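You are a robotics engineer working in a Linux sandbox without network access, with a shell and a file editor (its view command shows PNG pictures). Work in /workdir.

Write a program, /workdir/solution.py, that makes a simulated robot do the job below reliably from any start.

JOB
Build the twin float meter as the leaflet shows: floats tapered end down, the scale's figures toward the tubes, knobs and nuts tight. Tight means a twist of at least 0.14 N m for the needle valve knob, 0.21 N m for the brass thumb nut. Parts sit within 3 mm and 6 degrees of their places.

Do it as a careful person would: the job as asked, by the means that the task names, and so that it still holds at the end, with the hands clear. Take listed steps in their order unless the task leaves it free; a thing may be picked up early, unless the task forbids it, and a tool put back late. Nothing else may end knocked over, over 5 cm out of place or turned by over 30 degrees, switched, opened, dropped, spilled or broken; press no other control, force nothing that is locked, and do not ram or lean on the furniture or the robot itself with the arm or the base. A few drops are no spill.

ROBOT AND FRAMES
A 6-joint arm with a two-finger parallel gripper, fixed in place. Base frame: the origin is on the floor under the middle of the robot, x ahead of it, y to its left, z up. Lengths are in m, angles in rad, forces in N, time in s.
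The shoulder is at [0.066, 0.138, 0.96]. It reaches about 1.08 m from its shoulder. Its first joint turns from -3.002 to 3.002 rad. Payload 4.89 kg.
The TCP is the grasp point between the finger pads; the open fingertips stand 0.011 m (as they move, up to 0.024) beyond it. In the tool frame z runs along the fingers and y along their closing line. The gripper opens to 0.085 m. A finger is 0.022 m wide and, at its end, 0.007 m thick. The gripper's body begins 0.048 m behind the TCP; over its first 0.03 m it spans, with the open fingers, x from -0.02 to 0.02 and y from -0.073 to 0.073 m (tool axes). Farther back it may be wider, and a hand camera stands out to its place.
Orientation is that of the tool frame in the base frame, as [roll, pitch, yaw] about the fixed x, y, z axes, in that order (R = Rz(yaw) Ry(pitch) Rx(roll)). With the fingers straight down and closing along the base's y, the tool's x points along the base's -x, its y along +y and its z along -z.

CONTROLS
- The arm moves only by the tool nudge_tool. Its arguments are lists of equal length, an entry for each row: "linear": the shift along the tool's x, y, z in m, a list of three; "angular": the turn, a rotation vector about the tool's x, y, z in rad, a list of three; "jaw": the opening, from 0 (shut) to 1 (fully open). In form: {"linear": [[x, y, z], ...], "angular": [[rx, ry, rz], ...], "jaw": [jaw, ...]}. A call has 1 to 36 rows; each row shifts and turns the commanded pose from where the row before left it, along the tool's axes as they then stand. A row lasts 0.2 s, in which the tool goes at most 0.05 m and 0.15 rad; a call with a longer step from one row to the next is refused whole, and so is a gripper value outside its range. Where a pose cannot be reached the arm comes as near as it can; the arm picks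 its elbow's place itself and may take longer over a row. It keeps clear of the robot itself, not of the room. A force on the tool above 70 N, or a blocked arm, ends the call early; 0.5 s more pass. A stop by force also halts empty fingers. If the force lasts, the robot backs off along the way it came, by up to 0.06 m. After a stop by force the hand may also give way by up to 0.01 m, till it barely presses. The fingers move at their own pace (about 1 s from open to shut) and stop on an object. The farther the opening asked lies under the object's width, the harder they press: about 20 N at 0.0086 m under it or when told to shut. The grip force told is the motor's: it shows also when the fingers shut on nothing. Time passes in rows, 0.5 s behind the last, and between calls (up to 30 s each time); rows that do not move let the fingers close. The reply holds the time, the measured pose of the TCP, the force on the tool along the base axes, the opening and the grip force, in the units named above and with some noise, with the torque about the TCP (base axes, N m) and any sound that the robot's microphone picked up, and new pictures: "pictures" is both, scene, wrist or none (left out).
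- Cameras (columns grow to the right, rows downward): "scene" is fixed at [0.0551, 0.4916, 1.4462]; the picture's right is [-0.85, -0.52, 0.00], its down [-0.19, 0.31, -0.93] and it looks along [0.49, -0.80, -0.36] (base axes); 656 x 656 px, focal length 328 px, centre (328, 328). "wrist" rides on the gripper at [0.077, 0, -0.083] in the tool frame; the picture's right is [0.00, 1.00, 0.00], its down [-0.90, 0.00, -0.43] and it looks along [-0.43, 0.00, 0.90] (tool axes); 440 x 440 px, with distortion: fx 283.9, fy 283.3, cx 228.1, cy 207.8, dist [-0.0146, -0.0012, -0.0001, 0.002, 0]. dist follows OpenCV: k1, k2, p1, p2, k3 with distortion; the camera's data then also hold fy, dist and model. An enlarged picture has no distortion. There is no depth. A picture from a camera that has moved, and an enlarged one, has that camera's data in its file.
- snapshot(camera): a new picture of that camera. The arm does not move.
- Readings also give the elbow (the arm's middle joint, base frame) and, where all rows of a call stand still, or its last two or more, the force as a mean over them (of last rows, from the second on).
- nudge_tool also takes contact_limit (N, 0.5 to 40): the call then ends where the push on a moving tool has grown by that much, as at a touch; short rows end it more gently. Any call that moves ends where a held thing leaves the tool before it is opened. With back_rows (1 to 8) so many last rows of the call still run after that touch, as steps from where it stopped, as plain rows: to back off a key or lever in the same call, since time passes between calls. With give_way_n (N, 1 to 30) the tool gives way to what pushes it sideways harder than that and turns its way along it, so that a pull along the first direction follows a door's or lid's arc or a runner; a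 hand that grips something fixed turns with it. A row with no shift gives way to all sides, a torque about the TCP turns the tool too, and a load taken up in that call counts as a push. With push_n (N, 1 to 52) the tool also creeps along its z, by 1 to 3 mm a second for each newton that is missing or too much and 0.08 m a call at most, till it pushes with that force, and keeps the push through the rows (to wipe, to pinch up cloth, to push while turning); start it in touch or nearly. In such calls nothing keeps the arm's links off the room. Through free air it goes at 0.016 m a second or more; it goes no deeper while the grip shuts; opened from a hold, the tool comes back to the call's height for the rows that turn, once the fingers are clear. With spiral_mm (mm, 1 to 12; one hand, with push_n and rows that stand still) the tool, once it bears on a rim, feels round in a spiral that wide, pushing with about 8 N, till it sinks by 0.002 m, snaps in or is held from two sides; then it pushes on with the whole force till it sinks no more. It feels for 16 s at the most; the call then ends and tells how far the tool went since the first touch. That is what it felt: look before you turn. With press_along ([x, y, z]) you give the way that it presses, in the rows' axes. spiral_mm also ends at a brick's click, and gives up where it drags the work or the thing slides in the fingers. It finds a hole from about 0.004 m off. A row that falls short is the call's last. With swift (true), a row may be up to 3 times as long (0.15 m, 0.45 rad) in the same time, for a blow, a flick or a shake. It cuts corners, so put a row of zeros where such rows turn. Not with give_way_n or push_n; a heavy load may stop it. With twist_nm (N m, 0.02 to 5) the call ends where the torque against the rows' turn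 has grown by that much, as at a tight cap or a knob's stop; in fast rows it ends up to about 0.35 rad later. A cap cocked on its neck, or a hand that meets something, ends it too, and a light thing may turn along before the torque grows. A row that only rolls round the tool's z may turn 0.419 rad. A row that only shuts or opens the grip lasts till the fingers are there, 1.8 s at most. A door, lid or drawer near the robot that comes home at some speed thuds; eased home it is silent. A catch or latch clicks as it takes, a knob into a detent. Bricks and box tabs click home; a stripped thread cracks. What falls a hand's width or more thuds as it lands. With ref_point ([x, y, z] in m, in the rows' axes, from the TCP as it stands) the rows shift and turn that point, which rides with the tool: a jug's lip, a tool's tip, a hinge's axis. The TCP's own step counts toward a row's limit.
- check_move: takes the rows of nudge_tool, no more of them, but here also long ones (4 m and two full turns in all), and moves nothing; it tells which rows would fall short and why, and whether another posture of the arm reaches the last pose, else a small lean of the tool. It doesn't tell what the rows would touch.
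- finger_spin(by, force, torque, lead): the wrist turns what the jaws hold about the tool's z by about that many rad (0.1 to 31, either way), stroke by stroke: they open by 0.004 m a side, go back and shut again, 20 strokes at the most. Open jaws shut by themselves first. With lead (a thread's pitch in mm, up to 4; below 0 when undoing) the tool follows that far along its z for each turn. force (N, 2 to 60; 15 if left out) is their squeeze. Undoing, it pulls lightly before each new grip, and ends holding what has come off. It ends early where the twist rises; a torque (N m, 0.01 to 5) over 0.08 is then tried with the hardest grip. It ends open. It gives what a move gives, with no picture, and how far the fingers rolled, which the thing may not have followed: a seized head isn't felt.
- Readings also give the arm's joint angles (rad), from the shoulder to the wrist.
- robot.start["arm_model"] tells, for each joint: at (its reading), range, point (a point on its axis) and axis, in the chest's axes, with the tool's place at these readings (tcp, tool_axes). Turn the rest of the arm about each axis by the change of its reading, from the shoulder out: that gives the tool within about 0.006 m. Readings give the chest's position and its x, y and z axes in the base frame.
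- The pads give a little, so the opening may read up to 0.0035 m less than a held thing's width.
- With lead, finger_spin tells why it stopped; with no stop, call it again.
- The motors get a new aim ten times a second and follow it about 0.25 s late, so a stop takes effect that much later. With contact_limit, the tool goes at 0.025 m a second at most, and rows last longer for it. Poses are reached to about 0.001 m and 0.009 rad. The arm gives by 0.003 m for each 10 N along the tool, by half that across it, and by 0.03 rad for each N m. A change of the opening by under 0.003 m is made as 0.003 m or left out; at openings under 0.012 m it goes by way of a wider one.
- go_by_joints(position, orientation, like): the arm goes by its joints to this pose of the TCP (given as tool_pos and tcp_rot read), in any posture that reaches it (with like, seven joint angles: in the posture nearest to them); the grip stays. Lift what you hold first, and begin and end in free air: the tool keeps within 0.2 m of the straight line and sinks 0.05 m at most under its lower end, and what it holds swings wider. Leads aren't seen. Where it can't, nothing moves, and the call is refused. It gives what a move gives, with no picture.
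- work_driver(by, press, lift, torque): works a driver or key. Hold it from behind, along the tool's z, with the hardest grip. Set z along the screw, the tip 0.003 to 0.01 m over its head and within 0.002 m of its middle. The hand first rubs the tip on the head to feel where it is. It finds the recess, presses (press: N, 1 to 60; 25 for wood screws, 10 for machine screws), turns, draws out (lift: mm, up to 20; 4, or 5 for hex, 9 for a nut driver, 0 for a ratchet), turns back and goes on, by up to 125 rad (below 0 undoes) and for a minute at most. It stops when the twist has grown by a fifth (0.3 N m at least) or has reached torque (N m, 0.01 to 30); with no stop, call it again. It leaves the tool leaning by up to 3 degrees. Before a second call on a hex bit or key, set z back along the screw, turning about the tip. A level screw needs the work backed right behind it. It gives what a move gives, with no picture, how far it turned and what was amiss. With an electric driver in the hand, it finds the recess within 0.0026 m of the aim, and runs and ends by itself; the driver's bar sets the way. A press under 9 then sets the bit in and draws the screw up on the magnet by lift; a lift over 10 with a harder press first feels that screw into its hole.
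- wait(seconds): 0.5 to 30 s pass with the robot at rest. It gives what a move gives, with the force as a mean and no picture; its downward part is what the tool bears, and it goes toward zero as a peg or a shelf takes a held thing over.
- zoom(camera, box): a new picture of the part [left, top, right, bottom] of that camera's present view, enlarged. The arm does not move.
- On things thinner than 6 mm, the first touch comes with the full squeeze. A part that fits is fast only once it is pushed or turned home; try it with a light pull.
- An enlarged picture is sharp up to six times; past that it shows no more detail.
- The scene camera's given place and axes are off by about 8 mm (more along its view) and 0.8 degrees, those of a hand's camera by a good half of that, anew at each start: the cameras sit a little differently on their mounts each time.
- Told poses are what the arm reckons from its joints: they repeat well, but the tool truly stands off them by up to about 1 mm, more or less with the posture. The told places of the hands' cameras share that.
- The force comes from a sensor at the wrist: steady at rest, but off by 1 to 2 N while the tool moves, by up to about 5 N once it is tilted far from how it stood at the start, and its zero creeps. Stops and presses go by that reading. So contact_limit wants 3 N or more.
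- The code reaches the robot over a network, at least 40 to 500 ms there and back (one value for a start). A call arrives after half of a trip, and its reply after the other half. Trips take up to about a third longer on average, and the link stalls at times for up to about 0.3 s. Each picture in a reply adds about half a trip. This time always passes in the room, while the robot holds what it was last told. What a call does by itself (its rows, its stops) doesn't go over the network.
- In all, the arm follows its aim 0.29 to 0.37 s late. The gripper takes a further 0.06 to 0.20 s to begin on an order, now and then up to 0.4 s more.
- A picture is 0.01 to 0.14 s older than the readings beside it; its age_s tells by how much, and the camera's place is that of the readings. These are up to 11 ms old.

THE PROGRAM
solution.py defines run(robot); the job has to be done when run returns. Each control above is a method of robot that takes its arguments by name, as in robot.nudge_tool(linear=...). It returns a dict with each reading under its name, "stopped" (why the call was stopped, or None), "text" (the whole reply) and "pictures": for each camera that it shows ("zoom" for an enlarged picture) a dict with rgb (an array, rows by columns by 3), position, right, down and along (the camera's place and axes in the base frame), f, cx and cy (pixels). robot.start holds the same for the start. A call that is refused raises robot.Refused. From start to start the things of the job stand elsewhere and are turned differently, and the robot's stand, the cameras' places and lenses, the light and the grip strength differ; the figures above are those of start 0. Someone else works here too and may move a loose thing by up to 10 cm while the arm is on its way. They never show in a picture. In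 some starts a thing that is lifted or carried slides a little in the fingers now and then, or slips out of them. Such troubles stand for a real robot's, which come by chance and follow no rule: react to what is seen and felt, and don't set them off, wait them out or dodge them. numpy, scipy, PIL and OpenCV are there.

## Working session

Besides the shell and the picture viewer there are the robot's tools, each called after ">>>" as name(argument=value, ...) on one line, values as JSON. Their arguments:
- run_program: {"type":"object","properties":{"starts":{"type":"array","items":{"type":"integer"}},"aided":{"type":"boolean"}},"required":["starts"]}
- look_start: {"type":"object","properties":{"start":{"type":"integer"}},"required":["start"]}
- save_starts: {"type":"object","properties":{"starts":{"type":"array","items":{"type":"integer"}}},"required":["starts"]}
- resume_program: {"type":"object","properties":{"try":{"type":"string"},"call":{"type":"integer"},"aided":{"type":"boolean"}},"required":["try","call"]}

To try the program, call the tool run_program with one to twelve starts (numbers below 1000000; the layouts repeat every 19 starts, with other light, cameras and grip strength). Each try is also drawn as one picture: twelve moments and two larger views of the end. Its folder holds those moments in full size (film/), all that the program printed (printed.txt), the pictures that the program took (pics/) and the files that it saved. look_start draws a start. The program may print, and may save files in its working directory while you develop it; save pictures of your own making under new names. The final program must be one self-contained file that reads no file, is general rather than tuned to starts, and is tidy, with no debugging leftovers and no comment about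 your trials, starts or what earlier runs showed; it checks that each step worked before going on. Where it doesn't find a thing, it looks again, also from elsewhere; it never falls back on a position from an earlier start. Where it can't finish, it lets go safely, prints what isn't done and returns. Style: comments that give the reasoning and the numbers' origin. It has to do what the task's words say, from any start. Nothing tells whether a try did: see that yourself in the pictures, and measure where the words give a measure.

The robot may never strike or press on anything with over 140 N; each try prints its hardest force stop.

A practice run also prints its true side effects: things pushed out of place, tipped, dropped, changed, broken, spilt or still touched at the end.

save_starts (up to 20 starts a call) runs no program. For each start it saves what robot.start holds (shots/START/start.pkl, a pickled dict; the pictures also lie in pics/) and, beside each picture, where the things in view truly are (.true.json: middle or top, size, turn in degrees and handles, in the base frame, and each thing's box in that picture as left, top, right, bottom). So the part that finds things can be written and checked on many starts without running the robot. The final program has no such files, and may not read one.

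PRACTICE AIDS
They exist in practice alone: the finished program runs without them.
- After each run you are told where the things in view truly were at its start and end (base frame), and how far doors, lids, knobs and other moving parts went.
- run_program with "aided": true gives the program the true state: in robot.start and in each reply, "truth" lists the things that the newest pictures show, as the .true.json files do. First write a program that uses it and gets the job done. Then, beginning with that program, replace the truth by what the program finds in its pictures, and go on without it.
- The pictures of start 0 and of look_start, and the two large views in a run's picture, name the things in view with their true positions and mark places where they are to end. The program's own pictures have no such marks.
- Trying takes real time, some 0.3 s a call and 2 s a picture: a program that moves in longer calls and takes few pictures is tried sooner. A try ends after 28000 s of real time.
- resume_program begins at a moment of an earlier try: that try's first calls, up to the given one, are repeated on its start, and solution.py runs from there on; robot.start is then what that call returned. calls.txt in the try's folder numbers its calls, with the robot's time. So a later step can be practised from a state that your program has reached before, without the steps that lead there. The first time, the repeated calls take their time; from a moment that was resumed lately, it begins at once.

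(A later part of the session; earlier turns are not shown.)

>>> run_program(starts=[1007,1010,1011,1012,1013,1015], aided=false)

```text
start 1007: the program ran to its end; ended at 1691 s after 617 calls; force stops 0; side effects: none; picture: runs/023_start1007/film.png
truly, at the start (base frame, m): wide tube bush middle [0.824, -0.324, 0.753], turned -43.0 degrees; wide sight tube middle [0.701, -0.156, 0.794], turned 0.0 degrees; wide float middle [0.672, -0.248, 0.755], turned 132.0 degrees; wide float stop middle [0.75, -0.392, 0.754], turned -154.0 degrees; narrow tube bush middle [0.682, -0.331, 0.753], turned -125.0 degrees; narrow sight tube middle [0.771, -0.344, 0.794], turned -135.0 degrees; narrow float middle [0.862, -0.187, 0.751], turned 83.0 degrees; narrow float stop middle [0.589, -0.301, 0.75], turned -111.0 degrees; scale plate middle [0.49, -0.708, 0.796], turned -134.0 degrees; splash guard middle [0.449, -0.669, 0.796], turned -134.0 degrees; head block middle [0.363, -0.606, 0.752], turned -36.0 degrees; needle valve knob middle [0.363, -0.685, 0.759], turned -112.0 degrees; brass thumb nut middle [0.541, -0.614, 0.751], turned 137.0 degrees; needle valve knob middle [0.457, -0.547, 0.759], turned 48.0 degrees; brass thumb nut middle [0.286, -0.666, 0.752], turned 123.0 degrees; frame parts tray middle [0.415, -0.636, 0.75], turned -134.0 degrees
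truly, at the end (base frame, m): wide tube bush middle [0.619, -0.467, 0.781], turned -92.0 degrees; wide sight tube middle [0.618, -0.467, 0.83], turned -95.0 degrees; wide float middle [0.618, -0.468, 0.791], turned 65.0 degrees; wide float stop middle [0.618, -0.467, 0.882], turned 142.0 degrees; narrow tube bush middle [0.586, -0.498, 0.781], turned -172.0 degrees; narrow sight tube middle [0.587, -0.498, 0.83], turned 136.0 degrees; narrow float middle [0.588, -0.499, 0.791], turned 72.0 degrees; narrow float stop middle [0.587, -0.498, 0.882], turned -105.0 degrees; scale plate middle [0.621, -0.502, 0.816], turned -135.0 degrees; splash guard middle [0.584, -0.464, 0.816], turned -135.0 degrees; head block middle [0.602, -0.483, 0.9], turned -135.0 degrees; needle valve knob middle [0.541, -0.469, 0.796], turned -82.0 degrees; brass thumb nut middle [0.641, -0.445, 0.915], turned 171.0 degrees; needle valve knob middle [0.59, -0.421, 0.796], turned 58.0 degrees; brass thumb nut middle [0.564, -0.521, 0.915], turned -146.0 degrees; tube parts tray middle [0.74, -0.257, 0.748], turned -135.0 degrees

start 1010: the program ran to its end; ended at 1711 s after 614 calls; force stops 0; side effects: none; picture: runs/023_start1010/film.png
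truly, at the start (base frame, m): wide tube bush middle [0.622, -0.236, 0.753], turned 88.0 degrees; wide sight tube middle [0.702, -0.258, 0.79], turned -50.0 degrees; wide float middle [0.678, -0.152, 0.755], turned 65.0 degrees; wide float stop middle [0.513, -0.104, 0.754], turned 45.0 degrees; narrow tube bush middle [0.596, -0.106, 0.753], turned 84.0 degrees; narrow sight tube middle [0.677, -0.199, 0.794], turned -138.0 degrees; narrow float middle [0.851, -0.132, 0.751], turned 41.0 degrees; narrow float stop middle [0.826, -0.1, 0.75], turned -36.0 degrees; scale plate middle [0.39, -0.555, 0.796], turned -135.0 degrees; splash guard middle [0.35, -0.516, 0.796], turned -135.0 degrees; head block middle [0.303, -0.47, 0.752], turned -135.0 degrees; needle valve knob middle [0.468, -0.532, 0.749], turned 53.0 degrees; brass thumb nut middle [0.146, -0.434, 0.748], turned -15.0 degrees; needle valve knob middle [0.294, -0.591, 0.759], turned -47.0 degrees; brass thumb nut middle [0.409, -0.474, 0.751], turned 71.0 degrees; float meter base middle [0.527, -0.336, 0.832], turned -135.0 degrees
truly, at the end (base frame, m): wide tube bush middle [0.548, -0.326, 0.781], turned -14.0 degrees; wide sight tube middle [0.548, -0.327, 0.83], turned -141.0 degrees; wide float middle [0.548, -0.326, 0.791], turned 22.0 degrees; wide float stop middle [0.547, -0.326, 0.882], turned -108.0 degrees; narrow tube bush middle [0.517, -0.357, 0.781], turned 115.0 degrees; narrow sight tube middle [0.517, -0.357, 0.83], turned 125.0 degrees; narrow float middle [0.516, -0.357, 0.791], turned -34.0 degrees; narrow float stop middle [0.517, -0.358, 0.882], turned -121.0 degrees; scale plate middle [0.55, -0.36, 0.816], turned -135.0 degrees; splash guard middle [0.514, -0.323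, 0.816], turned -135.0 degrees; head block middle [0.532, -0.342, 0.9], turned -135.0 degrees; needle valve knob middle [0.519, -0.28, 0.796], turned 65.0 degrees; brass thumb nut middle [0.494, -0.38, 0.915], turned -16.0 degrees; needle valve knob middle [0.471, -0.328, 0.796], turned 57.0 degrees; brass thumb nut middle [0.571, -0.304, 0.915], turned 93.0 degrees; tube parts tray middle [0.65, -0.11, 0.748], turned -138.0 degrees

start 1011: the program ran to its end; ended at 1709 s after 651 calls; force stops 0; side effects: none; picture: runs/023_start1011/film.png
truly, at the start (base frame, m): wide tube bush middle [0.848, -0.231, 0.753], turned 89.0 degrees; wide sight tube middle [0.742, -0.119, 0.79], turned -21.0 degrees; wide float middle [0.807, -0.18, 0.755], turned 117.0 degrees; wide float stop middle [0.853, -0.009, 0.75], turned -44.0 degrees; narrow tube bush middle [0.919, -0.211, 0.753], turned 101.0 degrees; narrow sight tube middle [0.913, -0.274, 0.794], turned -135.0 degrees; narrow float stop middle [0.84, -0.363, 0.751], turned 139.0 degrees; scale plate middle [0.554, -0.614, 0.796], turned -143.0 degrees; splash guard middle [0.52, -0.569, 0.796], turned -143.0 degrees; head block middle [0.476, -0.555, 0.752], turned -147.0 degrees; needle valve knob middle [0.435, -0.502, 0.759], turned -116.0 degrees; brass thumb nut middle [0.623, -0.539, 0.751], turned 78.0 degrees; needle valve knob middle [0.496, -0.699, 0.755], turned 5.0 degrees; brass thumb nut middle [0.549, -0.479, 0.751], turned -43.0 degrees
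truly, at the end (base frame, m): wide tube bush middle [0.759, -0.396, 0.781], turned 4.0 degrees; wide sight tube middle [0.759, -0.396, 0.83], turned -128.0 degrees; wide float middle [0.759, -0.397, 0.791], turned 168.0 degrees; wide float stop middle [0.759, -0.396, 0.882], turned 30.0 degrees; narrow tube bush middle [0.729, -0.428, 0.781], turned 56.0 degrees; narrow sight tube middle [0.729, -0.428, 0.83], turned -74.0 degrees; narrow float middle [0.729, -0.427, 0.791], turned -68.0 degrees; narrow float stop middle [0.729, -0.428, 0.882], turned -123.0 degrees; scale plate middle [0.762, -0.431, 0.816], turned -135.0 degrees; splash guard middle [0.726, -0.394, 0.816], turned -135.0 degrees; head block middle [0.744, -0.412, 0.9], turned 45.0 degrees; needle valve knob middle [0.731, -0.35, 0.796], turned -103.0 degrees; brass thumb nut middle [0.782, -0.374, 0.915], turned -49.0 degrees; needle valve knob middle [0.683, -0.398, 0.796], turned 47.0 degrees; brass thumb nut middle [0.706, -0.45, 0.915], turned -42.0 degrees; tube parts tray middle [0.882, -0.186, 0.748], turned -135.0 degrees

start 1012: the program ran to its end; ended at 1629 s after 628 calls; force stops 0; side effects: none; picture: runs/023_start1012/film.png
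truly, at the start (base frame, m): wide tube bush middle [0.742, -0.11, 0.753], turned 2.0 degrees; wide sight tube middle [0.745, -0.037, 0.794], turned 94.0 degrees; wide float middle [0.605, -0.107, 0.751], turned -71.0 degrees; wide float stop middle [0.684, -0.015, 0.754], turned -108.0 degrees; narrow tube bush middle [0.688, 0.051, 0.753], turned 7.0 degrees; narrow sight tube middle [0.815, -0.103, 0.794], turned -124.0 degrees; narrow float stop middle [0.8, -0.039, 0.754], turned -93.0 degrees; scale plate middle [0.452, -0.479, 0.796], turned -131.0 degrees; splash guard middle [0.41, -0.443, 0.796], turned -131.0 degrees; head block middle [0.36, -0.399, 0.752], turned -131.0 degrees; needle valve knob middle [0.486, -0.335, 0.755], turned -120.0 degrees; brass thumb nut middle [0.429, -0.313, 0.752], turned -99.0 degrees; needle valve knob middle [0.338, -0.266, 0.759], turned -28.0 degrees; brass thumb nut middle [0.474, -0.513, 0.749], turned -22.0 degrees; tube parts tray middle [0.768, -0.023, 0.748], turned -124.0 degrees
truly, at the end (base frame, m): wide tube bush middle [0.618, -0.255, 0.781], turned -53.0 degrees; wide sight tube middle [0.618, -0.254, 0.83], turned 144.0 degrees; wide float middle [0.619, -0.254, 0.791], turned -9.0 degrees; wide float stop middle [0.618, -0.255, 0.882], turned -68.0 degrees; narrow tube bush middle [0.587, -0.286, 0.781], turned 35.0 degrees; narrow sight tube middle [0.587, -0.286, 0.83], turned 130.0 degrees; narrow float middle [0.588, -0.287, 0.791], turned 160.0 degrees; narrow float stop middle [0.587, -0.287, 0.882], turned -59.0 degrees; scale plate middle [0.621, -0.289, 0.816], turned -135.0 degrees; splash guard middle [0.584, -0.253, 0.816], turned -135.0 degrees; head block middle [0.603, -0.27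, 0.9], turned 45.0 degrees; needle valve knob middle [0.59, -0.209, 0.796], turned -150.0 degrees; brass thumb nut middle [0.641, -0.233, 0.915], turned 119.0 degrees; needle valve knob middle [0.541, -0.257, 0.796], turned 15.0 degrees; brass thumb nut middle [0.565, -0.309, 0.915], turned -31.0 degrees; float meter base middle [0.597, -0.265, 0.832], turned -135.0 degrees

start 1013: the program ran to its end; ended at 1964 s after 683 calls; force stops 0; side effects: none; picture: runs/023_start1013/film.png
truly, at the start (base frame, m): wide tube bush middle [0.859, -0.113, 0.753], turned -142.0 degrees; wide sight tube middle [0.848, -0.403, 0.794], turned -81.0 degrees; wide float middle [0.638, -0.236, 0.751], turned 119.0 degrees; wide float stop middle [0.986, -0.261, 0.754], turned 66.0 degrees; narrow tube bush middle [0.744, -0.21, 0.753], turned 90.0 degrees; narrow sight tube middle [0.881, -0.344, 0.794], turned -136.0 degrees; narrow float middle [0.773, -0.105, 0.751], turned -154.0 degrees; narrow float stop middle [0.925, -0.252, 0.754], turned 41.0 degrees; scale plate middle [0.558, -0.713, 0.796], turned -129.0 degrees; splash guard middle [0.514, -0.678, 0.796], turned -129.0 degrees; head block middle [0.463, -0.636, 0.752], turned -129.0 degrees; needle valve knob middle [0.432, -0.481, 0.755], turned 19.0 degrees; brass thumb nut middle [0.482, -0.77, 0.751], turned -156.0 degrees; needle valve knob middle [0.393, -0.597, 0.759], turned -20.0 degrees; brass thumb nut middle [0.375, -0.741, 0.75], turned -6.0 degrees; frame parts tray middle [0.477, -0.647, 0.75], turned -129.0 degrees
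truly, at the end (base frame, m): wide tube bush middle [0.689, -0.468, 0.781], turned -171.0 degrees; wide sight tube middle [0.689, -0.468, 0.83], turned -174.0 degrees; wide float middle [0.689, -0.469, 0.791], turned 22.0 degrees; wide float stop middle [0.689, -0.468, 0.882], turned 65.0 degrees; narrow tube bush middle [0.658, -0.499, 0.781], turned 136.0 degrees; narrow sight tube middle [0.658, -0.499, 0.83], turned -74.0 degrees; narrow float middle [0.657, -0.499, 0.791], turned 129.0 degrees; narrow float stop middle [0.657, -0.499, 0.882], turned -34.0 degrees; scale plate middle [0.691, -0.502, 0.816], turned -136.0 degrees; splash guard middle [0.654, -0.465, 0.816], turned -136.0 degrees; head block middle [0.673, -0.483, 0.9], turned -135.0 degrees; needle valve knob middle [0.66, -0.421, 0.796], turned 25.0 degrees; brass thumb nut middle [0.712, -0.445, 0.915], turned -149.0 degrees; needle valve knob middle [0.612, -0.469, 0.796], turned 17.0 degrees; brass thumb nut middle [0.634, -0.521, 0.915], turned 59.0 degrees; float meter base middle [0.668, -0.477, 0.832], turned -136.0 degrees
wide tube bush: the fingers shut to 0 mm

start 1015: the program ran to its end; ended at 2686 s after 946 calls; force stops 0; side effects: none; picture: runs/023_start1015/film.png
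truly, at the start (base frame, m): wide tube bush middle [0.474, -0.666, 0.753], turned -83.0 degrees; wide sight tube middle [0.677, -0.712, 0.794], turned -167.0 degrees; wide float middle [0.644, -0.587, 0.755], turned -146.0 degrees; wide float stop middle [0.563, -0.46, 0.75], turned -124.0 degrees; narrow tube bush middle [0.557, -0.601, 0.753], turned -45.0 degrees; narrow sight tube middle [0.529, -0.72, 0.794], turned 178.0 degrees; narrow float stop middle [0.459, -0.725, 0.754], turned 102.0 degrees; scale plate middle [0.015, -0.706, 0.796], turned -164.0 degrees; splash guard middle [-0.001, -0.652, 0.796], turned -164.0 degrees; head block middle [-0.022, -0.607, 0.752], turned -178.0 degrees; needle valve knob middle [0.11, -0.616, 0.759], turned -46.0 degrees; brass thumb nut middle [0.038, -0.737, 0.75], turned -75.0 degrees; needle valve knob middle [0.169, -0.493, 0.755], turned 2.0 degrees; brass thumb nut middle [-0.024, -0.463, 0.75], turned -157.0 degrees
truly, at the end (base frame, m): wide tube bush middle [0.307, -0.669, 0.781], turned 152.0 degrees; wide sight tube middle [0.307, -0.668, 0.83], turned -143.0 degrees; wide float middle [0.307, -0.667, 0.791], turned -109.0 degrees; wide float stop middle [0.307, -0.669, 0.882], turned -90.0 degrees; narrow tube bush middle [0.263, -0.668, 0.781], turned -112.0 degrees; narrow sight tube middle [0.262, -0.667, 0.83], turned -129.0 degrees; narrow float middle [0.262, -0.667, 0.791], turned 13.0 degrees; narrow float stop middle [0.262, -0.668, 0.882], turned 161.0 degrees; scale plate middle [0.284, -0.695, 0.816], turned 179.0 degrees; splash guard middle [0.285, -0.642, 0.816], turned -1.0 degrees; head block middle [0.285, -0.668, 0.9], turned 179.0 degrees; needle valve knob middle [0.252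, -0.615, 0.796], turned 0.0 degrees; brass thumb nut middle [0.339, -0.669, 0.915], turned -137.0 degrees; needle valve knob middle [0.32, -0.616, 0.796], turned 6.0 degrees; brass thumb nut middle [0.231, -0.668, 0.915], turned -39.0 degrees; tube parts tray middle [0.571, -0.637, 0.748], turned 178.0 degrees
needle valve knob: it isn't where it was seen
splash guard: it doesn't go into its place
```

```bash
cd /workdir; for s in 1007 1010 1011 1012 1013 1015; do echo "=== $s"; grep -E "TROUBLE|TIGHT|BEARS|DONE|STOPPED|SHORT|no slot|touch (above|down)|shove|Traceback" runs/023_start$s/log.txt | cut -c1-150; done
```

```text
=== 1007
   553  182 TIGHT needle valve knob 0.21
   849  248 TIGHT needle valve knob 0.22
  1636  587 TIGHT brass thumb nut 0.34
  1656  600 TIGHT brass thumb nut 0.33
  1671  609 TIGHT brass thumb nut 0.31
  1678  612 DONE 15 cpu 125
=== 1010
   523  166 TIGHT needle valve knob 0.22
   827  232 TIGHT needle valve knob 0.21
  1656  586 TIGHT brass thumb nut 0.31
  1676  598 TIGHT brass thumb nut 0.38
  1691  606 TIGHT brass thumb nut 0.42
  1698  609 DONE 15 cpu 112
=== 1011
   465  162 TIGHT needle valve knob 0.21
   755  230 TIGHT needle valve knob 0.23
  1609  606 TIGHT brass thumb nut 0.27
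  1634  623 TIGHT brass thumb nut 0.26
  1657  628 BEARS True
  1690  643 TIGHT brass thumb nut 0.28
  1696  646 DONE 15 cpu 119
=== 1012
   474  164 TIGHT needle valve knob 0.21
   750  229 TIGHT needle valve knob 0.23
  1505  578 TIGHT brass thumb nut 0.26
  1527  583 BEARS True
  1560  599 TIGHT brass thumb nut 0.25
  1582  604 BEARS True
  1614  620 TIGHT brass thumb nut 0.27
  1620  623 DONE 15 cpu 103
=== 1013
   537  165 TIGHT needle valve knob 0.24
   840  231 TIGHT needle valve knob 0.38
   863  242 TROUBLE the fingers shut to 0 mm []
  1825  636 TIGHT brass thumb nut 0.26
  1850  641 BEARS True
  1889  657 TIGHT brass thumb nut 0.23
  1912  662 BEARS True
  1945  675 TIGHT brass thumb nut 0.31
  1954  678 DONE 15 cpu 121
=== 1015
   327  123 TROUBLE it isn't where it was seen []
   712  228 TIGHT needle valve knob 0.21
  1029  293 TIGHT needle valve knob 0.21
  1701  575 TROUBLE it doesn't go into its place []
  2621  916 TIGHT brass thumb nut 0.42
  2644  928 TIGHT brass thumb nut 0.36
  2665  938 TIGHT brass thumb nut 0.32
  2673  941 DONE 15 cpu 143
```

View /workdir/runs/023_start1015/film.png

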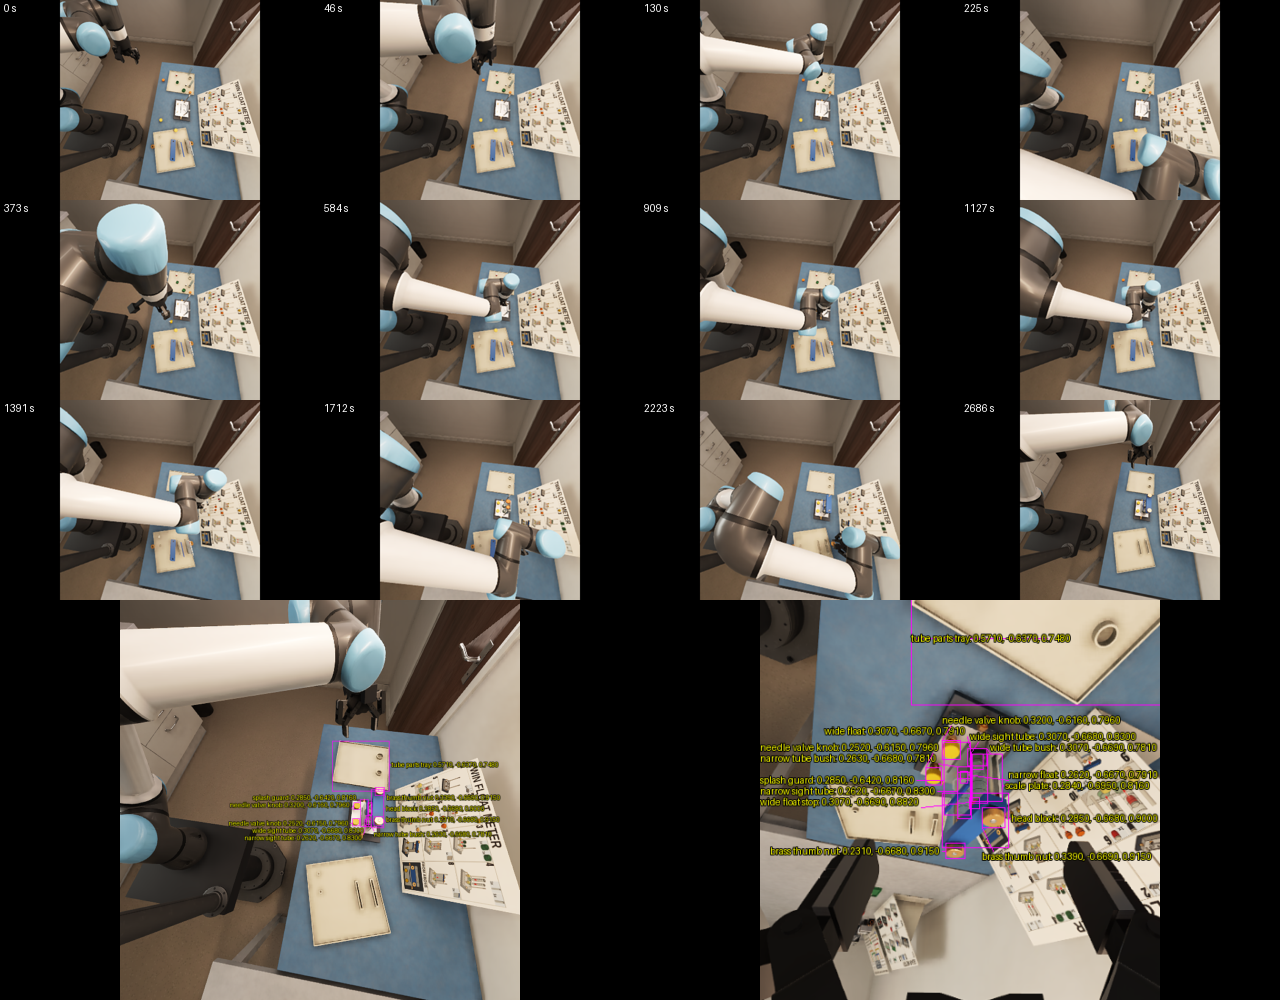

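```bash
cd /workdir && awk '$1>=1400 && $1<=2230' runs/023_start1015/log.txt | grep -v "  lower" | cut -c1-170 | head -90; cat dev/p20_models.py
```

```text
  1406  448 hover scale plate q1.52 c0.88 s0.00 e0.65 n75 at [270.0, 46.0, 56.0] tilt 0 [0.0, -0.1, -0.0]
  1414  451 shut 80.1 38.4 [0.3 0.9 0.2]
  1426  455 inhand 0.82 84 0.82 True [0.3, 0.7, 0.1] [-0.2  0.1  0.1] gap 80.1
  1439  458 base [-0.1, -0.4, -0.0] 0.03 0.75 120
  1446  461 feel [0.0, 0.0, 0.0] above 6.1 off [-0.3, -0.5, 6.1]
  1453  465 feel [-0.0, -0.4, 0.0] above 6.0 off [-0.3, -0.6, 6.0]
  1460  469 feel [0.0, 0.4, -0.0] above 6.1 off [0.7, 0.4, 6.1]
  1466  472 feel [-0.0, -0.9, 0.0] above 0.2 off [-0.2, -0.3, 0.3]
  1468  473 slot end True [40.0, -0.2, 9.8] [1.5 0.9 0.4]
  1471  474 righted False [ 1.5  0.9 -1. ] [-0.04 -0.08  0.03] [0.7, 0.1, 10.4]
  1476  476 slot above 0.0
  1480  479 mounted 1 scale plate q0.79 c0.40 s0.15 e0.54 n42 at [0.0, 34.0, 76.0] tilt 0 [-0.2, -0.0, 0.0]
  1480  479 ===== splash guard
  1480  479 plan 0 0.15 grip [-0.0, -4.0, 90.0] 0 slant 0
  1488  481 hover splash guard q1.24 c0.83 s0.00 e0.41 n74 at [286.0, -7.0, 56.0] tilt 0 [-0.3, -0.1, -0.0]
  1495  484 shut 80.1 37.7 [ 0.9  0.4 -0.1]
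  1501  487 inhand 0.56 104 0.56 True [0.1, 0.3, 0.0] [-0.1  0.   0.3] gap 80.1
  1517  492 feel [0.0, 0.0, 0.0] above 5.6 off [-0.5, -0.8, 5.6]
  1524  496 feel [0.1, -0.4, -0.0] above 5.7 off [-0.1, -0.0, 5.7]
  1531  500 feel [-0.1, 0.4, 0.0] above 5.9 off [0.7, -0.2, 5.9]
  1538  504 feel [0.3, -0.9, -0.0] above 5.6 off [0.0, -0.7, 5.6]
  1545  508 feel [-0.3, 0.9, 0.0] above 5.7 off [-1.3, 1.3, 5.7]
  1552  512 feel [0.1, -0.2, -0.0] above 5.6 off [0.4, -0.5, 5.6]
  1559  516 feel [-0.1, 0.2, 0.0] above 5.9 off [0.3, 0.2, 5.9]
  1567  520 feel [0.4, -1.3, -0.0] above 0.1 off [0.8, -0.7, 0.1]
  1567  520 slot end False [36.4, 0.8, 9.9] [0.7 0.7 0. ]
  1570  521 righted True [0.7 0.3 1.1] [-0.03  0.06  0.  ] [-2.3, 1.4, 14.9]
  1571  522 slot above 14.8
  1580  526 inhand 0.55 106 0.55 True [0.4, 0.3, 0.1] [-0.1  0.2  0.1] gap 80.1
  1595  531 feel [0.0, 0.0, 0.0] above 5.9 off [-0.5, -0.2, 6.0]
  1601  534 feel [0.1, -0.4, -0.0] above -0.5 off [0.6, -0.5, -0.5]
  1601  534 slot end False [37.0, 0.6, 9.9] [ 0.6  0.7 -0.5]
  1604  535 righted True [1.6 1.  3.8] [-0.01 -0.19  0.01] [-2.2, 0.4, 14.3]
  1606  536 slot above 14.7
  1614  540 inhand 0.53 105 0.53 True [-0.3, -0.0, 0.0] [-0.1 -0.2 -0.1] gap 80.1
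  1629  545 feel [0.0, 0.0, 0.0] above 5.4 off [-0.9, -0.3, 5.4]
  1635  548 feel [0.1, -0.4, -0.0] above 0.1 off [1.3, -0.9, 0.2]
  1635  548 slot end False [36.6, 0.8, 10.0] [ 0.5  0.3 -0.3]
  1638  549 righted True [1.8 0.8 3. ] [ 0.01 -0.15  0.  ] [-2.5, 0.6, 14.6]
  1639  550 slot above 14.9
  1647  554 inhand 0.56 106 0.56 True [0.1, 0.1, 0.0] [ 0.1  0.1 -0. ] gap 80.1
  1662  559 feel [0.0, 0.0, 0.0] above 5.8 off [-0.8, -0.0, 5.8]
  1668  562 feel [0.1, -0.4, -0.0] above -0.4 off [0.6, -0.4, -0.4]
  1668  562 slot end False [36.8, 0.3, 9.9] [ 0.3  0.7 -0.5]
  1671  563 righted True [0.3 0.5 0.7] [-0.11  0.    0.02] [-3.1, 0.7, 14.9]
  1673  564 slot above 14.9
  1681  568 inhand 0.58 105 0.58 True [-0.1, -0.2, 0.0] [0.  0.2 0.1] gap 80.1
  1695  572 feel [0.0, 0.0, 0.0] above -0.5 off [-0.1, -0.7, -0.5]
  1695  572 slot end False [37.2, 0.3, 9.9] [0.6 0.7 0. ]
  1698  573 righted True [0.5 0.7 0.2] [-0.15  0.03  0.01] [-2.9, 0.5, 14.4]
  1699  574 slot above 14.3
  1701  575 TROUBLE it doesn't go into its place []
  1707  578 inhand 0.63 105 0.63 True [-0.0, 0.1, 0.0] [ 0.   0.1 -0. ] gap 80.1
  1722  583 feel [0.0, 0.0, 0.0] above 5.4 off [-0.5, -0.3, 5.4]
  1729  587 feel [0.1, -0.4, -0.0] above 5.8 off [-0.0, -0.1, 5.8]
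  1736  591 feel [-0.1, 0.4, 0.0] above 5.5 off [-0.1, -0.1, 5.5]
  1742  594 feel [0.3, -0.9, -0.0] above 0.1 off [0.7, -0.2, 0.1]
  1742  594 slot end False [36.7, 0.7, 10.0] [0.2 0.5 0.2]
  1745  595 righted True [0.4 0.6 0.3] [-0.14  0.    0.  ] [-3.1, 0.7, 14.6]
  1746  596 slot above 14.5
  1755  600 inhand 0.64 105 0.64 True [0.3, -0.0, 0.0] [0.  0.1 0. ] gap 80.1
  1770  605 feel [0.0, 0.0, 0.0] above 5.3 off [-0.2, -0.1, 5.3]
  1776  608 feel [0.1, -0.4, -0.0] above 0.2 off [0.4, -0.2, 0.1]
  1776  608 slot end False [36.9, 0.4, 10.0] [0.3 0.7 0. ]
  1779  609 righted True [0.3 0.7 0.3] [-0.08 -0.05  0.01] [-3.7, 0.5, 14.4]
  1781  610 slot above 14.5
  1789  614 inhand 0.57 104 0.57 True [-0.3, -0.4, 0.0] [ 0.  -0.1 -0. ] gap 80.1
  1805  619 feel [0.0, 0.0, 0.0] above 5.4 off [-0.5, 0.1, 5.4]
  1812  623 feel [0.1, -0.4, -0.0] above 5.2 off [-0.1, -0.6, 5.2]
  1819  627 feel [-0.1, 0.4, 0.0] above 5.7 off [0.2, 0.8, 5.7]
  1825  630 feel [0.3, -0.9, -0.0] above -0.6 off [-0.1, -1.1, -0.7]
  1825  630 slot end False [37.2, 1.0, 9.9] [0.6 0.6 0.3]
  1828  631 righted True [1.8 0.9 3.8] [ 0.01 -0.19  0.01] [-1.6, 1.3, 14.4]
  1829  632 slot above 14.9
  1838  636 inhand 0.69 105 0.69 True [0.1, 0.4, 0.0] [0. 0. 0.] gap 80.1
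  1852  641 feel [0.0, 0.0, 0.0] above 5.7 off [-0.2, -0.2, 5.7]
  1858  644 feel [0.1, -0.4, -0.0] above 0.0 off [1.1, -0.1, 0.0]
  1858  644 slot end False [36.8, 0.4, 10.0] [ 0.3  0.3 -0.1]
  1861  645 righted True [1.5 0.4 3. ] [ 0.01 -0.17  0.01] [-2.0, 0.6, 14.3]
  1862  646 slot above 14.6
  1870  650 inhand 0.59 106 0.59 True [-0.2, 0.0, 0.0] [ 0.1  0.  -0. ] gap 80.1
  1886  655 feel [0.0, 0.0, 0.0] above 5.4 off [-0.7, -0.2, 5.4]
  1893  659 feel [0.1, -0.4, -0.0] above 5.3 off [-0.1, -0.9, 5.3]
  1900  663 feel [-0.1, 0.4, 0.0] above 5.5 off [-0.6, 1.1, 5.5]
  1906  666 feel [0.3, -0.9, -0.0] above 0.1 off [0.8, -0.7, 0.1]
  1906  666 slot end False [36.9, 1.0, 10.0] [ 0.6  0.7 -0.2]
  1909  667 righted True [1.7 0.4 3.6] [ 0.03 -0.14  0.03] [-2.6, 0.8, 14.1]
  1911  668 slot above 14.6
  1923  672 inhand 0.65 105 0.65 True [0.8, -0.7, 0.0] [-0.   0.3  0.1] gap 80.1
  1937  677 feel [0.0, 0.0, 0.0] above 5.5 off [-0.3, -0.3, 5.5]


# ------------------------------------------------------- the things of the job
# All sizes are in mm, measured by fitting these models to enlarged pictures. Each thing's frame
# has its origin under its middle and z up, as it stands in the finished meter.

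BENCH_HEIGHT = 0.74

BLOCK_TOP, PORT_TOP, ROD_TOP = 40, 49, 184
TUBE_LINE, ROD_X, SOCKET_X, PORT_X, PORT_Y = 8, 54, 22, 34, -45
FRONT_SLOT, BACK_SLOT = -18, 34

# The base's x runs to the right and its y to the back, as seen from the knobs' side.
BASE = Shape(
    [Box((-90, 90), (-68, 68), (0, 14)), Box((-66, 66), (-60, 44), (0, BLOCK_TOP)),
     Box((-88, 88), (-18, -2), (14, 36))]
    + [Post(s * ROD_X, TUBE_LINE, 4, (BLOCK_TOP, ROD_TOP)) for s in (-1, 1)]
    + [Post(s * PORT_X, PORT_Y, 8, (BLOCK_TOP, PORT_TOP)) for s in (-1, 1)],
    [rectangle(0, -8, BLOCK_TOP + 0.2, 66, 52, (24, 20), 4),
     circle(-SOCKET_X, TUBE_LINE, BLOCK_TOP + 0.2, 17, 32), circle(SOCKET_X, TUBE_LINE, BLOCK_TOP + 0.2, 14, 28)]
    + [rectangle(0, y, BLOCK_TOP + 0.2, 40.3, 2.3, (16, 2), 1) for y in (FRONT_SLOT, BACK_SLOT)]
    + [circle(s * PORT_X, PORT_Y, PORT_TOP + 0.3, r, n) for s in (-1, 1) for r, n in ((7.9, 20), (4.3, 14))]
    + [circle(s * ROD_X, TUBE_LINE, ROD_TOP, 3, 10) for s in (-1, 1)],
    [(s * ROD_X, TUBE_LINE, (4, BLOCK_TOP + 3), (4, 160), 10) for s in (-1, 1)])


def bush_shape(r):
    return turned_shape([(0, 0), (r - 1.2, 0), (r, 1.2), (r, 18), (r - 1.9, 18), (r - 3.1, 16.8), (r - 3.1, 8), (0, 8)],
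                        [circle(0, 0, 8, 1.4, 8)])


def stop_shape(r):
    return turned_shape([(0, 0), (r - 6.3, 0), (r - 4.8, 1.5), (r - 4.8, 8), (r - 1, 8), (r, 9), (r, 19),
                         (r - 1, 20), (0, 20)])


def float_shape(r, foot):
    return turned_shape([(0, 0), (foot, 0), (r, 6), (r, 19), (r, 22.5), (r - 0.4, 23), (0, 23)])


KNOB_SHAPE = turned_shape([(0, 0), (1, 0), (3, 3.6), (3, 8.5), (5.8, 8.5), (5.8, 16.5), (12, 16.5), (13, 17.4),
                           (13, 28.7), (11.9, 30), (0, 30)])
NUT_SHAPE = turned_shape([(4.3, 0), (8, 0), (8, 5), (13.2, 5), (14, 5.8), (14, 14), (13.2, 15), (4.3, 15)])


def tube_shape(r):
    """Clear glass: it hides nothing of itself and is known by its five dark rings."""
    rings = [circle(0, 0, z, r, 36, DARK_LINE) for z in (20, 35, 50, 65, 80)]
    return Shape([Lathe([(r - 3, 0), (r, 0), (r, 100), (r - 3, 100)])], rings + [circle(0, 0, z, r, 20) for z in (0, 100)],
                 [(0, 0, (r, 0), (r, 100), 12)], opaque=[])


def plate_shape(half, opaque, marks):
    """A plate 80 x 104 with its face toward -y; marks are edges on that face as (x, z, x, z)."""
    edges = [rectangle(0, 0, z, 40, half, (16, 2), 0.7) for z in (0, 104)]
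    edges += [segment((s * 40, y, 1), (s * 40, y, 103), 12) for s in (-1, 1) for y in (-half, half)]
    edges += [segment((a, -half, b), (c, -half, d), int(2 + np.hypot(c - a, d - b) / 5)) for a, b, c, d in marks]
    return Shape([Box((-40, 40), (-half, half), (0, 104))], edges, opaque=[Box((-40, 40), (-half, half), opaque)])


# The plates are 4 mm thick, less where their edges are rounded. Both edges of the clear guard's foot show.
SCALE_SHAPE = plate_shape(1.6, (0, 104), [(s * 17, 94, s * 38, 94) for s in (-1, 1)]
                          + [(s * 15.7, 95, s * 15.7, 102) for s in (-1, 1)])
GUARD_SHAPE = plate_shape(1.85, (16, 104), [(-39, 94.3, 39, 94.3)])
HEAD_SHAPE = Shape([Box((-66, 66), (-17, 17), (0, 16))],
                   [rectangle(0, 0, z, 66, 17, (24, 8), 5) for z in (0, 16)]
                   + [circle(s * ROD_X, 0, 16, 4.7, 20) for s in (-1, 1)])

TRAY_FLOOR, TRAY_RIM = 4, 12


def tray_shape(holders, edges):
    rims = [Box((-125, 125), sorted((s * 126, s * 130)), (0, TRAY_RIM)) for s in (-1, 1)]
    rims += [Box(sorted((s * 121, s * 125)), (-130, 130), (0, TRAY_RIM)) for s in (-1, 1)]
    return Shape([Box((-125, 125), (-130, 130), (0, TRAY_FLOOR))] + rims + holders,
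                 [rectangle(0, 0, TRAY_RIM, 124.3 - w, 129.3 - w, (30, 30), 5) for w in (0, 3)] + edges)


TUBE_HOLDERS = ((-60.5, 84, 16.5), (39.5, 84, 13.5))
KNOB_HOLDERS = ((-88, -87), (-28, -87))
SCALE_HOLDER, GUARD_HOLDER = 103.5, 47.5
TUBE_TRAY = tray_shape([Post(x, y, r, (0, 16)) for x, y, r in TUBE_HOLDERS],
                       [circle(x, y, 16, r - w, 16) for x, y, r in TUBE_HOLDERS for w in (0, 3)])
FRAME_TRAY = tray_shape([Box((-46, 46), (y - 6, y + 6), (0, 20)) for y in (SCALE_HOLDER, GUARD_HOLDER)]
                        + [Post(x, y, 7, (0, 12)) for x, y in KNOB_HOLDERS],
                        [rectangle(0, y, 20, 46, 6, (10, 2)) for y in (SCALE_HOLDER, GUARD_HOLDER)]
                        + [circle(x, y, 12, r, 10) for x, y in KNOB_HOLDERS for r in (3.5, 7)])


# An A3 sheet that leans back by 27 degrees. It is found within 6 mm, so it is made 8 mm wider.
LEAFLET = Shape([Tent(218, 135, 260, 270)], [])


# -------------------------------------------------------------------- paints

class Paint:
    """A colour, as windows of hue (degrees), saturation and value; each may count less than fully.

    The windows hold about 98 % of a paint's pixels, once the trays and the bench are balanced to FURNITURE.
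    """
    SOFTNESS = np.array([3, 0.06, 0.06], np.float32)

    def __init__(self, *windows):
        self.windows = [(np.array(w[:3], np.float32).T, w[3] if len(w) > 3 else 1) for w in windows]

    def likeness(self, hsv):
        return np.max([weight * np.clip(np.minimum(hsv - low, high - hsv) / self.SOFTNESS + 0.5, 0, 1).min(-1)
                       for (low, high), weight in self.windows], 0)


FURNITURE = np.array([(178, 167, 147), (71, 93, 114)])  # the trays' beige and the bench's blue in plain light
ANY_HUE = (-70, 310)
RED = Paint(((-15, 14), (0.5, 2), (0.15, 2)))
ORANGE = Paint(((15, 32), (0.7, 2), (0.25, 2)))
YELLOW = Paint(((41, 56), (0.66, 2), (0.25, 2)))
GREEN = Paint(((105, 155), (0.35, 2), (0.04, 2)))
BLUE = Paint(((213, 235), (0.5, 2), (0.15, 2)))
BLACK = Paint((ANY_HUE, (-1, 0.55), (-1, 0.24)), (ANY_HUE, (-1, 0.55), (-1, 0.33), 0.5))
# In the light that a tray throws back, white is as beige as the tray, so beige doesn't speak against it.
WHITE = Paint((ANY_HUE, (-1, 0.13), (0.5, 2)), ((15, 75), (-1, 0.36), (0.25, 2), 0.5))
# Bare metal takes on the colours round it.
SILVER = Paint((ANY_HUE, (-1, 0.15), (0.5, 2)), (ANY_HUE, (-1, 0.4), (0.25, 2), 0.45))
# Where brass glints it is nearly white, which speaks for it only a little.
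BRASS = Paint(((24, 47), (0.34, 0.72), (0.2, 2)), (ANY_HUE, (-1, 0.5), (0.92, 2), 0.6))
# Glass tints the beige trays and the blue bench toward the hues that lie between the two. Seen
# steeply it hardly does, so their own colours speak only a little against it.
GLASS = Paint(((49, 206), (-1, 0.33), (0.28, 2)), (ANY_HUE, (-1, 2), (-1, 2), 0.33))
# A single pane may not tint a tray at all, but it always dulls the bench's blue from 0.37 to about 0.2.
PANE = Paint(((49, 220), (-1, 0.28), (0.28, 2)), ((-70, 200), (-1, 2), (-1, 2), 0.5), ((215, 310), (-1, 2), (-1, 2), 0.5),
             (ANY_HUE, (-1, 2), (-1, 0.3), 0.5))


class Coat:
    """A convex piece of a thing in one paint. With `beyond`, a direction and a distance (mm), it is
    drawn only for eyes on the far side of that plane: there it covers the coats listed before.
    Each of its pixels counts `weight` times."""

    def __init__(self, paint, points, beyond=None, weight=1):
        self.paint, self.points, self.beyond, self.weight = paint, points, beyond, weight

    def shows(self, eye):
        return self.beyond is None or eye @ self.beyond[0] > self.beyond[1] * MM


def hoops(*profile, at=(0, 0)):
    """Points round an upright axis, at each (radius, height) of a profile."""
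    return np.concatenate([circle(*at, z, r, 16).points for r, z in profile])


def block(xs, ys, zs):
    return box_corners(Box(xs, ys, zs))


# What the fixtures have in the paints of the parts.
BASE_COATS = ([Coat(paint, block((-92, 92), (-70, 70), (0, 14))) for paint in (BLACK, PANE)]
              + [Coat(paint, block((-68, 68), (-62, 46), (14, 42))) for paint in (WHITE, PANE)]
              + [Coat(BRASS, hoops((11, BLOCK_TOP), (11, PORT_TOP), at=(s * PORT_X, PORT_Y))) for s in (-1, 1)]
              + [Coat(BRASS, block(sorted((s * 66, s * 90)), (-21, 1), (14, 38))) for s in (-1, 1)])
LEAFLET_COATS = [Coat(None, LEAFLET.solids[0].corners)]


# --------------------------------------------------------------------- parts

ROUND = np.radians(np.arange(0, 360, 10))
ACROSS, ENDWISE = np.radians([0, 180]), np.radians([90, 270])


class Kind:
    """A sort of part. The pads may bear on it across `width`, between the heights of `band` (mm),
    with the tool's x at one of the azimuths round the part's axis. The last coat without a
    `beyond` is the one by which it is looked for. `mirrored` parts may go in either end up."""

    def __init__(self, name, shape, coats, width, band, azimuths=ROUND, mirrored=False):
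        self.name, self.shape, self.coats, self.mirrored = name, shape, coats, mirrored
        self.azimuths, self.turned, self.plate = azimuths, azimuths is ROUND, azimuths is ENDWISE
        self.width, self.band = width * MM, np.array(band) * MM
        self.paint = [coat.paint for coat in coats if coat.beyond is None][-1]
        self.hull = np.concatenate([coat.points for coat in coats])


def bush_kind(name, r):
    return Kind(name, bush_shape(r), [Coat(GREEN, hoops((r - 1.2, 0), (r, 1.2), (r, 18)))], 2 * r, (1.2, 18))


def tube_kind(name, r):
    return Kind(name, tube_shape(r), [Coat(GLASS, hoops((r, 0), (r, 100)))], 2 * r, (60, 100), mirrored=True)


def float_kind(name, r, foot, paint):
    cap = hoops((r, 19), (r, 23))
    coats = [Coat(SILVER, cap), Coat(paint, hoops((foot, 0), (r, 6), (r, 19))), Coat(SILVER, cap, (EZ, 19))]
    return Kind(name, float_shape(r, foot), coats, 2 * r, (6, 22.5))


def stop_kind(name, r):
    coats = [Coat(ORANGE, hoops((r - 6.3, 0), (r - 4.8, 1.5), (r - 4.8, 8))), Coat(ORANGE, hoops((r, 8.5), (r, 19.5)))]
    return Kind(name, stop_shape(r), coats, 2 * r, (9, 19))


STEM = hoops((5.8, 8.5), (5.8, 16.5))
KNOB = Kind("needle valve knob", KNOB_SHAPE,
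            [Coat(SILVER, hoops((1, 0), (3, 3.6), (3, 8.5))), Coat(BRASS, STEM), Coat(YELLOW, hoops((13, 17), (13, 29.5))),
             Coat(BRASS, STEM, (-EZ, -16.5))], 26, (17.4, 28.7))
WIDE_BUSH, NARROW_BUSH = bush_kind("wide tube bush", 16.5), bush_kind("narrow tube bush", 13.5)
WIDE_TUBE, NARROW_TUBE = tube_kind("wide sight tube", 13), tube_kind("narrow sight tube", 10)
WIDE_FLOAT, NARROW_FLOAT = float_kind("wide float", 9, 6, RED), float_kind("narrow float", 6.25, 4, BLACK)
WIDE_STOP, NARROW_STOP = stop_kind("wide float stop", 14.5), stop_kind("narrow float stop", 11.5)
# The plates are held by their edges: at their slots a finger on a face would meet the stops.
# Their small marks are surer signs than their faces, so they are given as much weight.
SCALE = Kind("scale plate", SCALE_SHAPE,
             [Coat(WHITE, block((-40, 40), (-2, 2), (0, 104))),
              Coat(RED, block((-38, -16), (-2, -2), (95, 103)), (-EY, 2), 35),
              Coat(BLACK, block((16, 38), (-2, -2), (95, 103)), (-EY, 2), 35)], 80, (10, 104), ENDWISE)
GUARD = Kind("splash guard", GUARD_SHAPE,
             [Coat(PANE, block((-40, 40), (-2, 2), (0, 94))), Coat(BLUE, block((-40, 40), (-2, 2), (94, 104)), weight=10)],
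             80, (10, 104), ENDWISE)
HEAD = Kind("head block", HEAD_SHAPE, [Coat(BLUE, block((-66, 66), (-17, 17), (0, 16)))], 34, (0, 16), ACROSS, True)
NUT = Kind("brass thumb nut", NUT_SHAPE,
           [Coat(BRASS, hoops((8, 0), (8, 5))), Coat(BRASS, hoops((14, 5.4), (14, 14.6))),
            Coat(BLACK, hoops((4.3, 15)), (EZ, 15)), Coat(BLACK, hoops((4.3, 0)), (-EZ, 0))], 28, (5.8, 14))
```

```bash
cd /workdir && grep -h -E "plan [0-9]|slot end|slot above" runs/0{18,19,20}_start*/log.txt | awk '/plan/{p=1;pl=$0;next} p&&/slot end/{print pl; print; getline; print; p=0}' | cut -c1-130 | head -60; awk '$1>=1937 && $1<=2230' runs/023_start1015/log.txt | grep -E "slot|plan|inspect|right" | cut -c1-170 | head -20
```

```text
  1014  326 plan 0 5.31 grip [19.1, 0.0, 30.8] 40 slant 51
  1216  421 slot end True [39.5, 0.5, 9.6] [ 1.2  2.  -0.6]
  1223  424 slot above 0.3
   896  541 plan 1 6.37 grip [-0.0, -11.3, 94.1] 70 slant 17
  1012  610 slot end False [44.3, -0.0, 9.7] [-0.1  0.3 -2.3]
  1017  613 slot above 4.8
  1235  507 plan 2 4.57 grip [-0.0, -12.0, 83.0] 90 slant 8
  1465  600 slot end True [39.7, 0.3, 9.8] [ 0.   0.  -0.2]
  1471  603 slot above -0.2
   943  524 plan 0 5.58 grip [17.1, 0.0, 29.8] 30 slant 61
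  1225  479 slot end True [39.8, 0.5, 9.8] [ 1.2 -0.5  0.3]
  1231  482 slot above 0.2
  1234  485 plan 0 0.15 grip [-0.0, -4.0, 90.0] 0 slant 0
  1271  502 slot end False [44.4, 0.8, 9.8] [ 1.5 -0.5  0.3]
  1277  505 slot above -0.3
  1943  680 slot end False [37.2, 0.5, 10.0] [ 0.9  1.1 -0.7]
  1946  681 righted True [-0.4  1.   3.4] [-0.12  0.44 -0.02] [-2.9, 0.4, 14.1]
  1947  682 slot above 13.6
  1977  694 slot end False [36.8, 0.7, 10.0] [ 1.3  0.4 -0.2]
  1980  695 righted True [0.5 0.4 0.8] [-0.05  0.14  0.03] [-3.5, 0.6, 14.6]
  1982  696 slot above 14.5
  2004  704 slot end False [36.9, -0.0, 9.9] [ 0.8  0.  -0.7]
  2006  705 righted True [0.  0.8 2.2] [-0.04  0.36  0.05] [-3.0, -0.0, 13.9]
  2008  706 slot above 13.6
  2038  718 slot end False [36.8, 0.5, 9.8] [ 1.1  0.2 -0.9]
  2041  719 righted True [ 0.8  0.5 -0.3] [-0.06  0.11  0.03] [-3.4, 0.8, 14.1]
  2043  720 slot above 14.1
  2072  732 slot end False [37.1, 0.5, 9.9] [ 1.2  0.5 -1. ]
  2074  733 righted True [-0.7  1.1  2.8] [0.03 0.32 0.04] [-2.8, 0.7, 14.1]
  2076  734 slot above 13.6
  2102  744 inspect 2 ['splash guard q1.55 c0.90 s0.00 e0.65 n167 at [269.0, 46.0, 56.0] tilt 1', 'head block q0.00 c0.00 s0.00 e0.00 n1 at [345.0, -32.0, 25.0] tilt 83']
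  2102  744 plan seat 0.73 grip [0.0, 3.9, 89.3] 10 slant 11
  2145  758 slot end True [39.6, 0.5, 9.8] [2.8 0.  0.1]
  2148  759 righted False [ 2.6  0.5 -0.7] [-0.04  0.05  0.  ] [0.2, 0.3, 10.0]
  2153  761 slot above 0.2grep: runs/018_start*/log.txt: No such file or directory
grep: runs/020_start*/log.txt: No such file or directory
```

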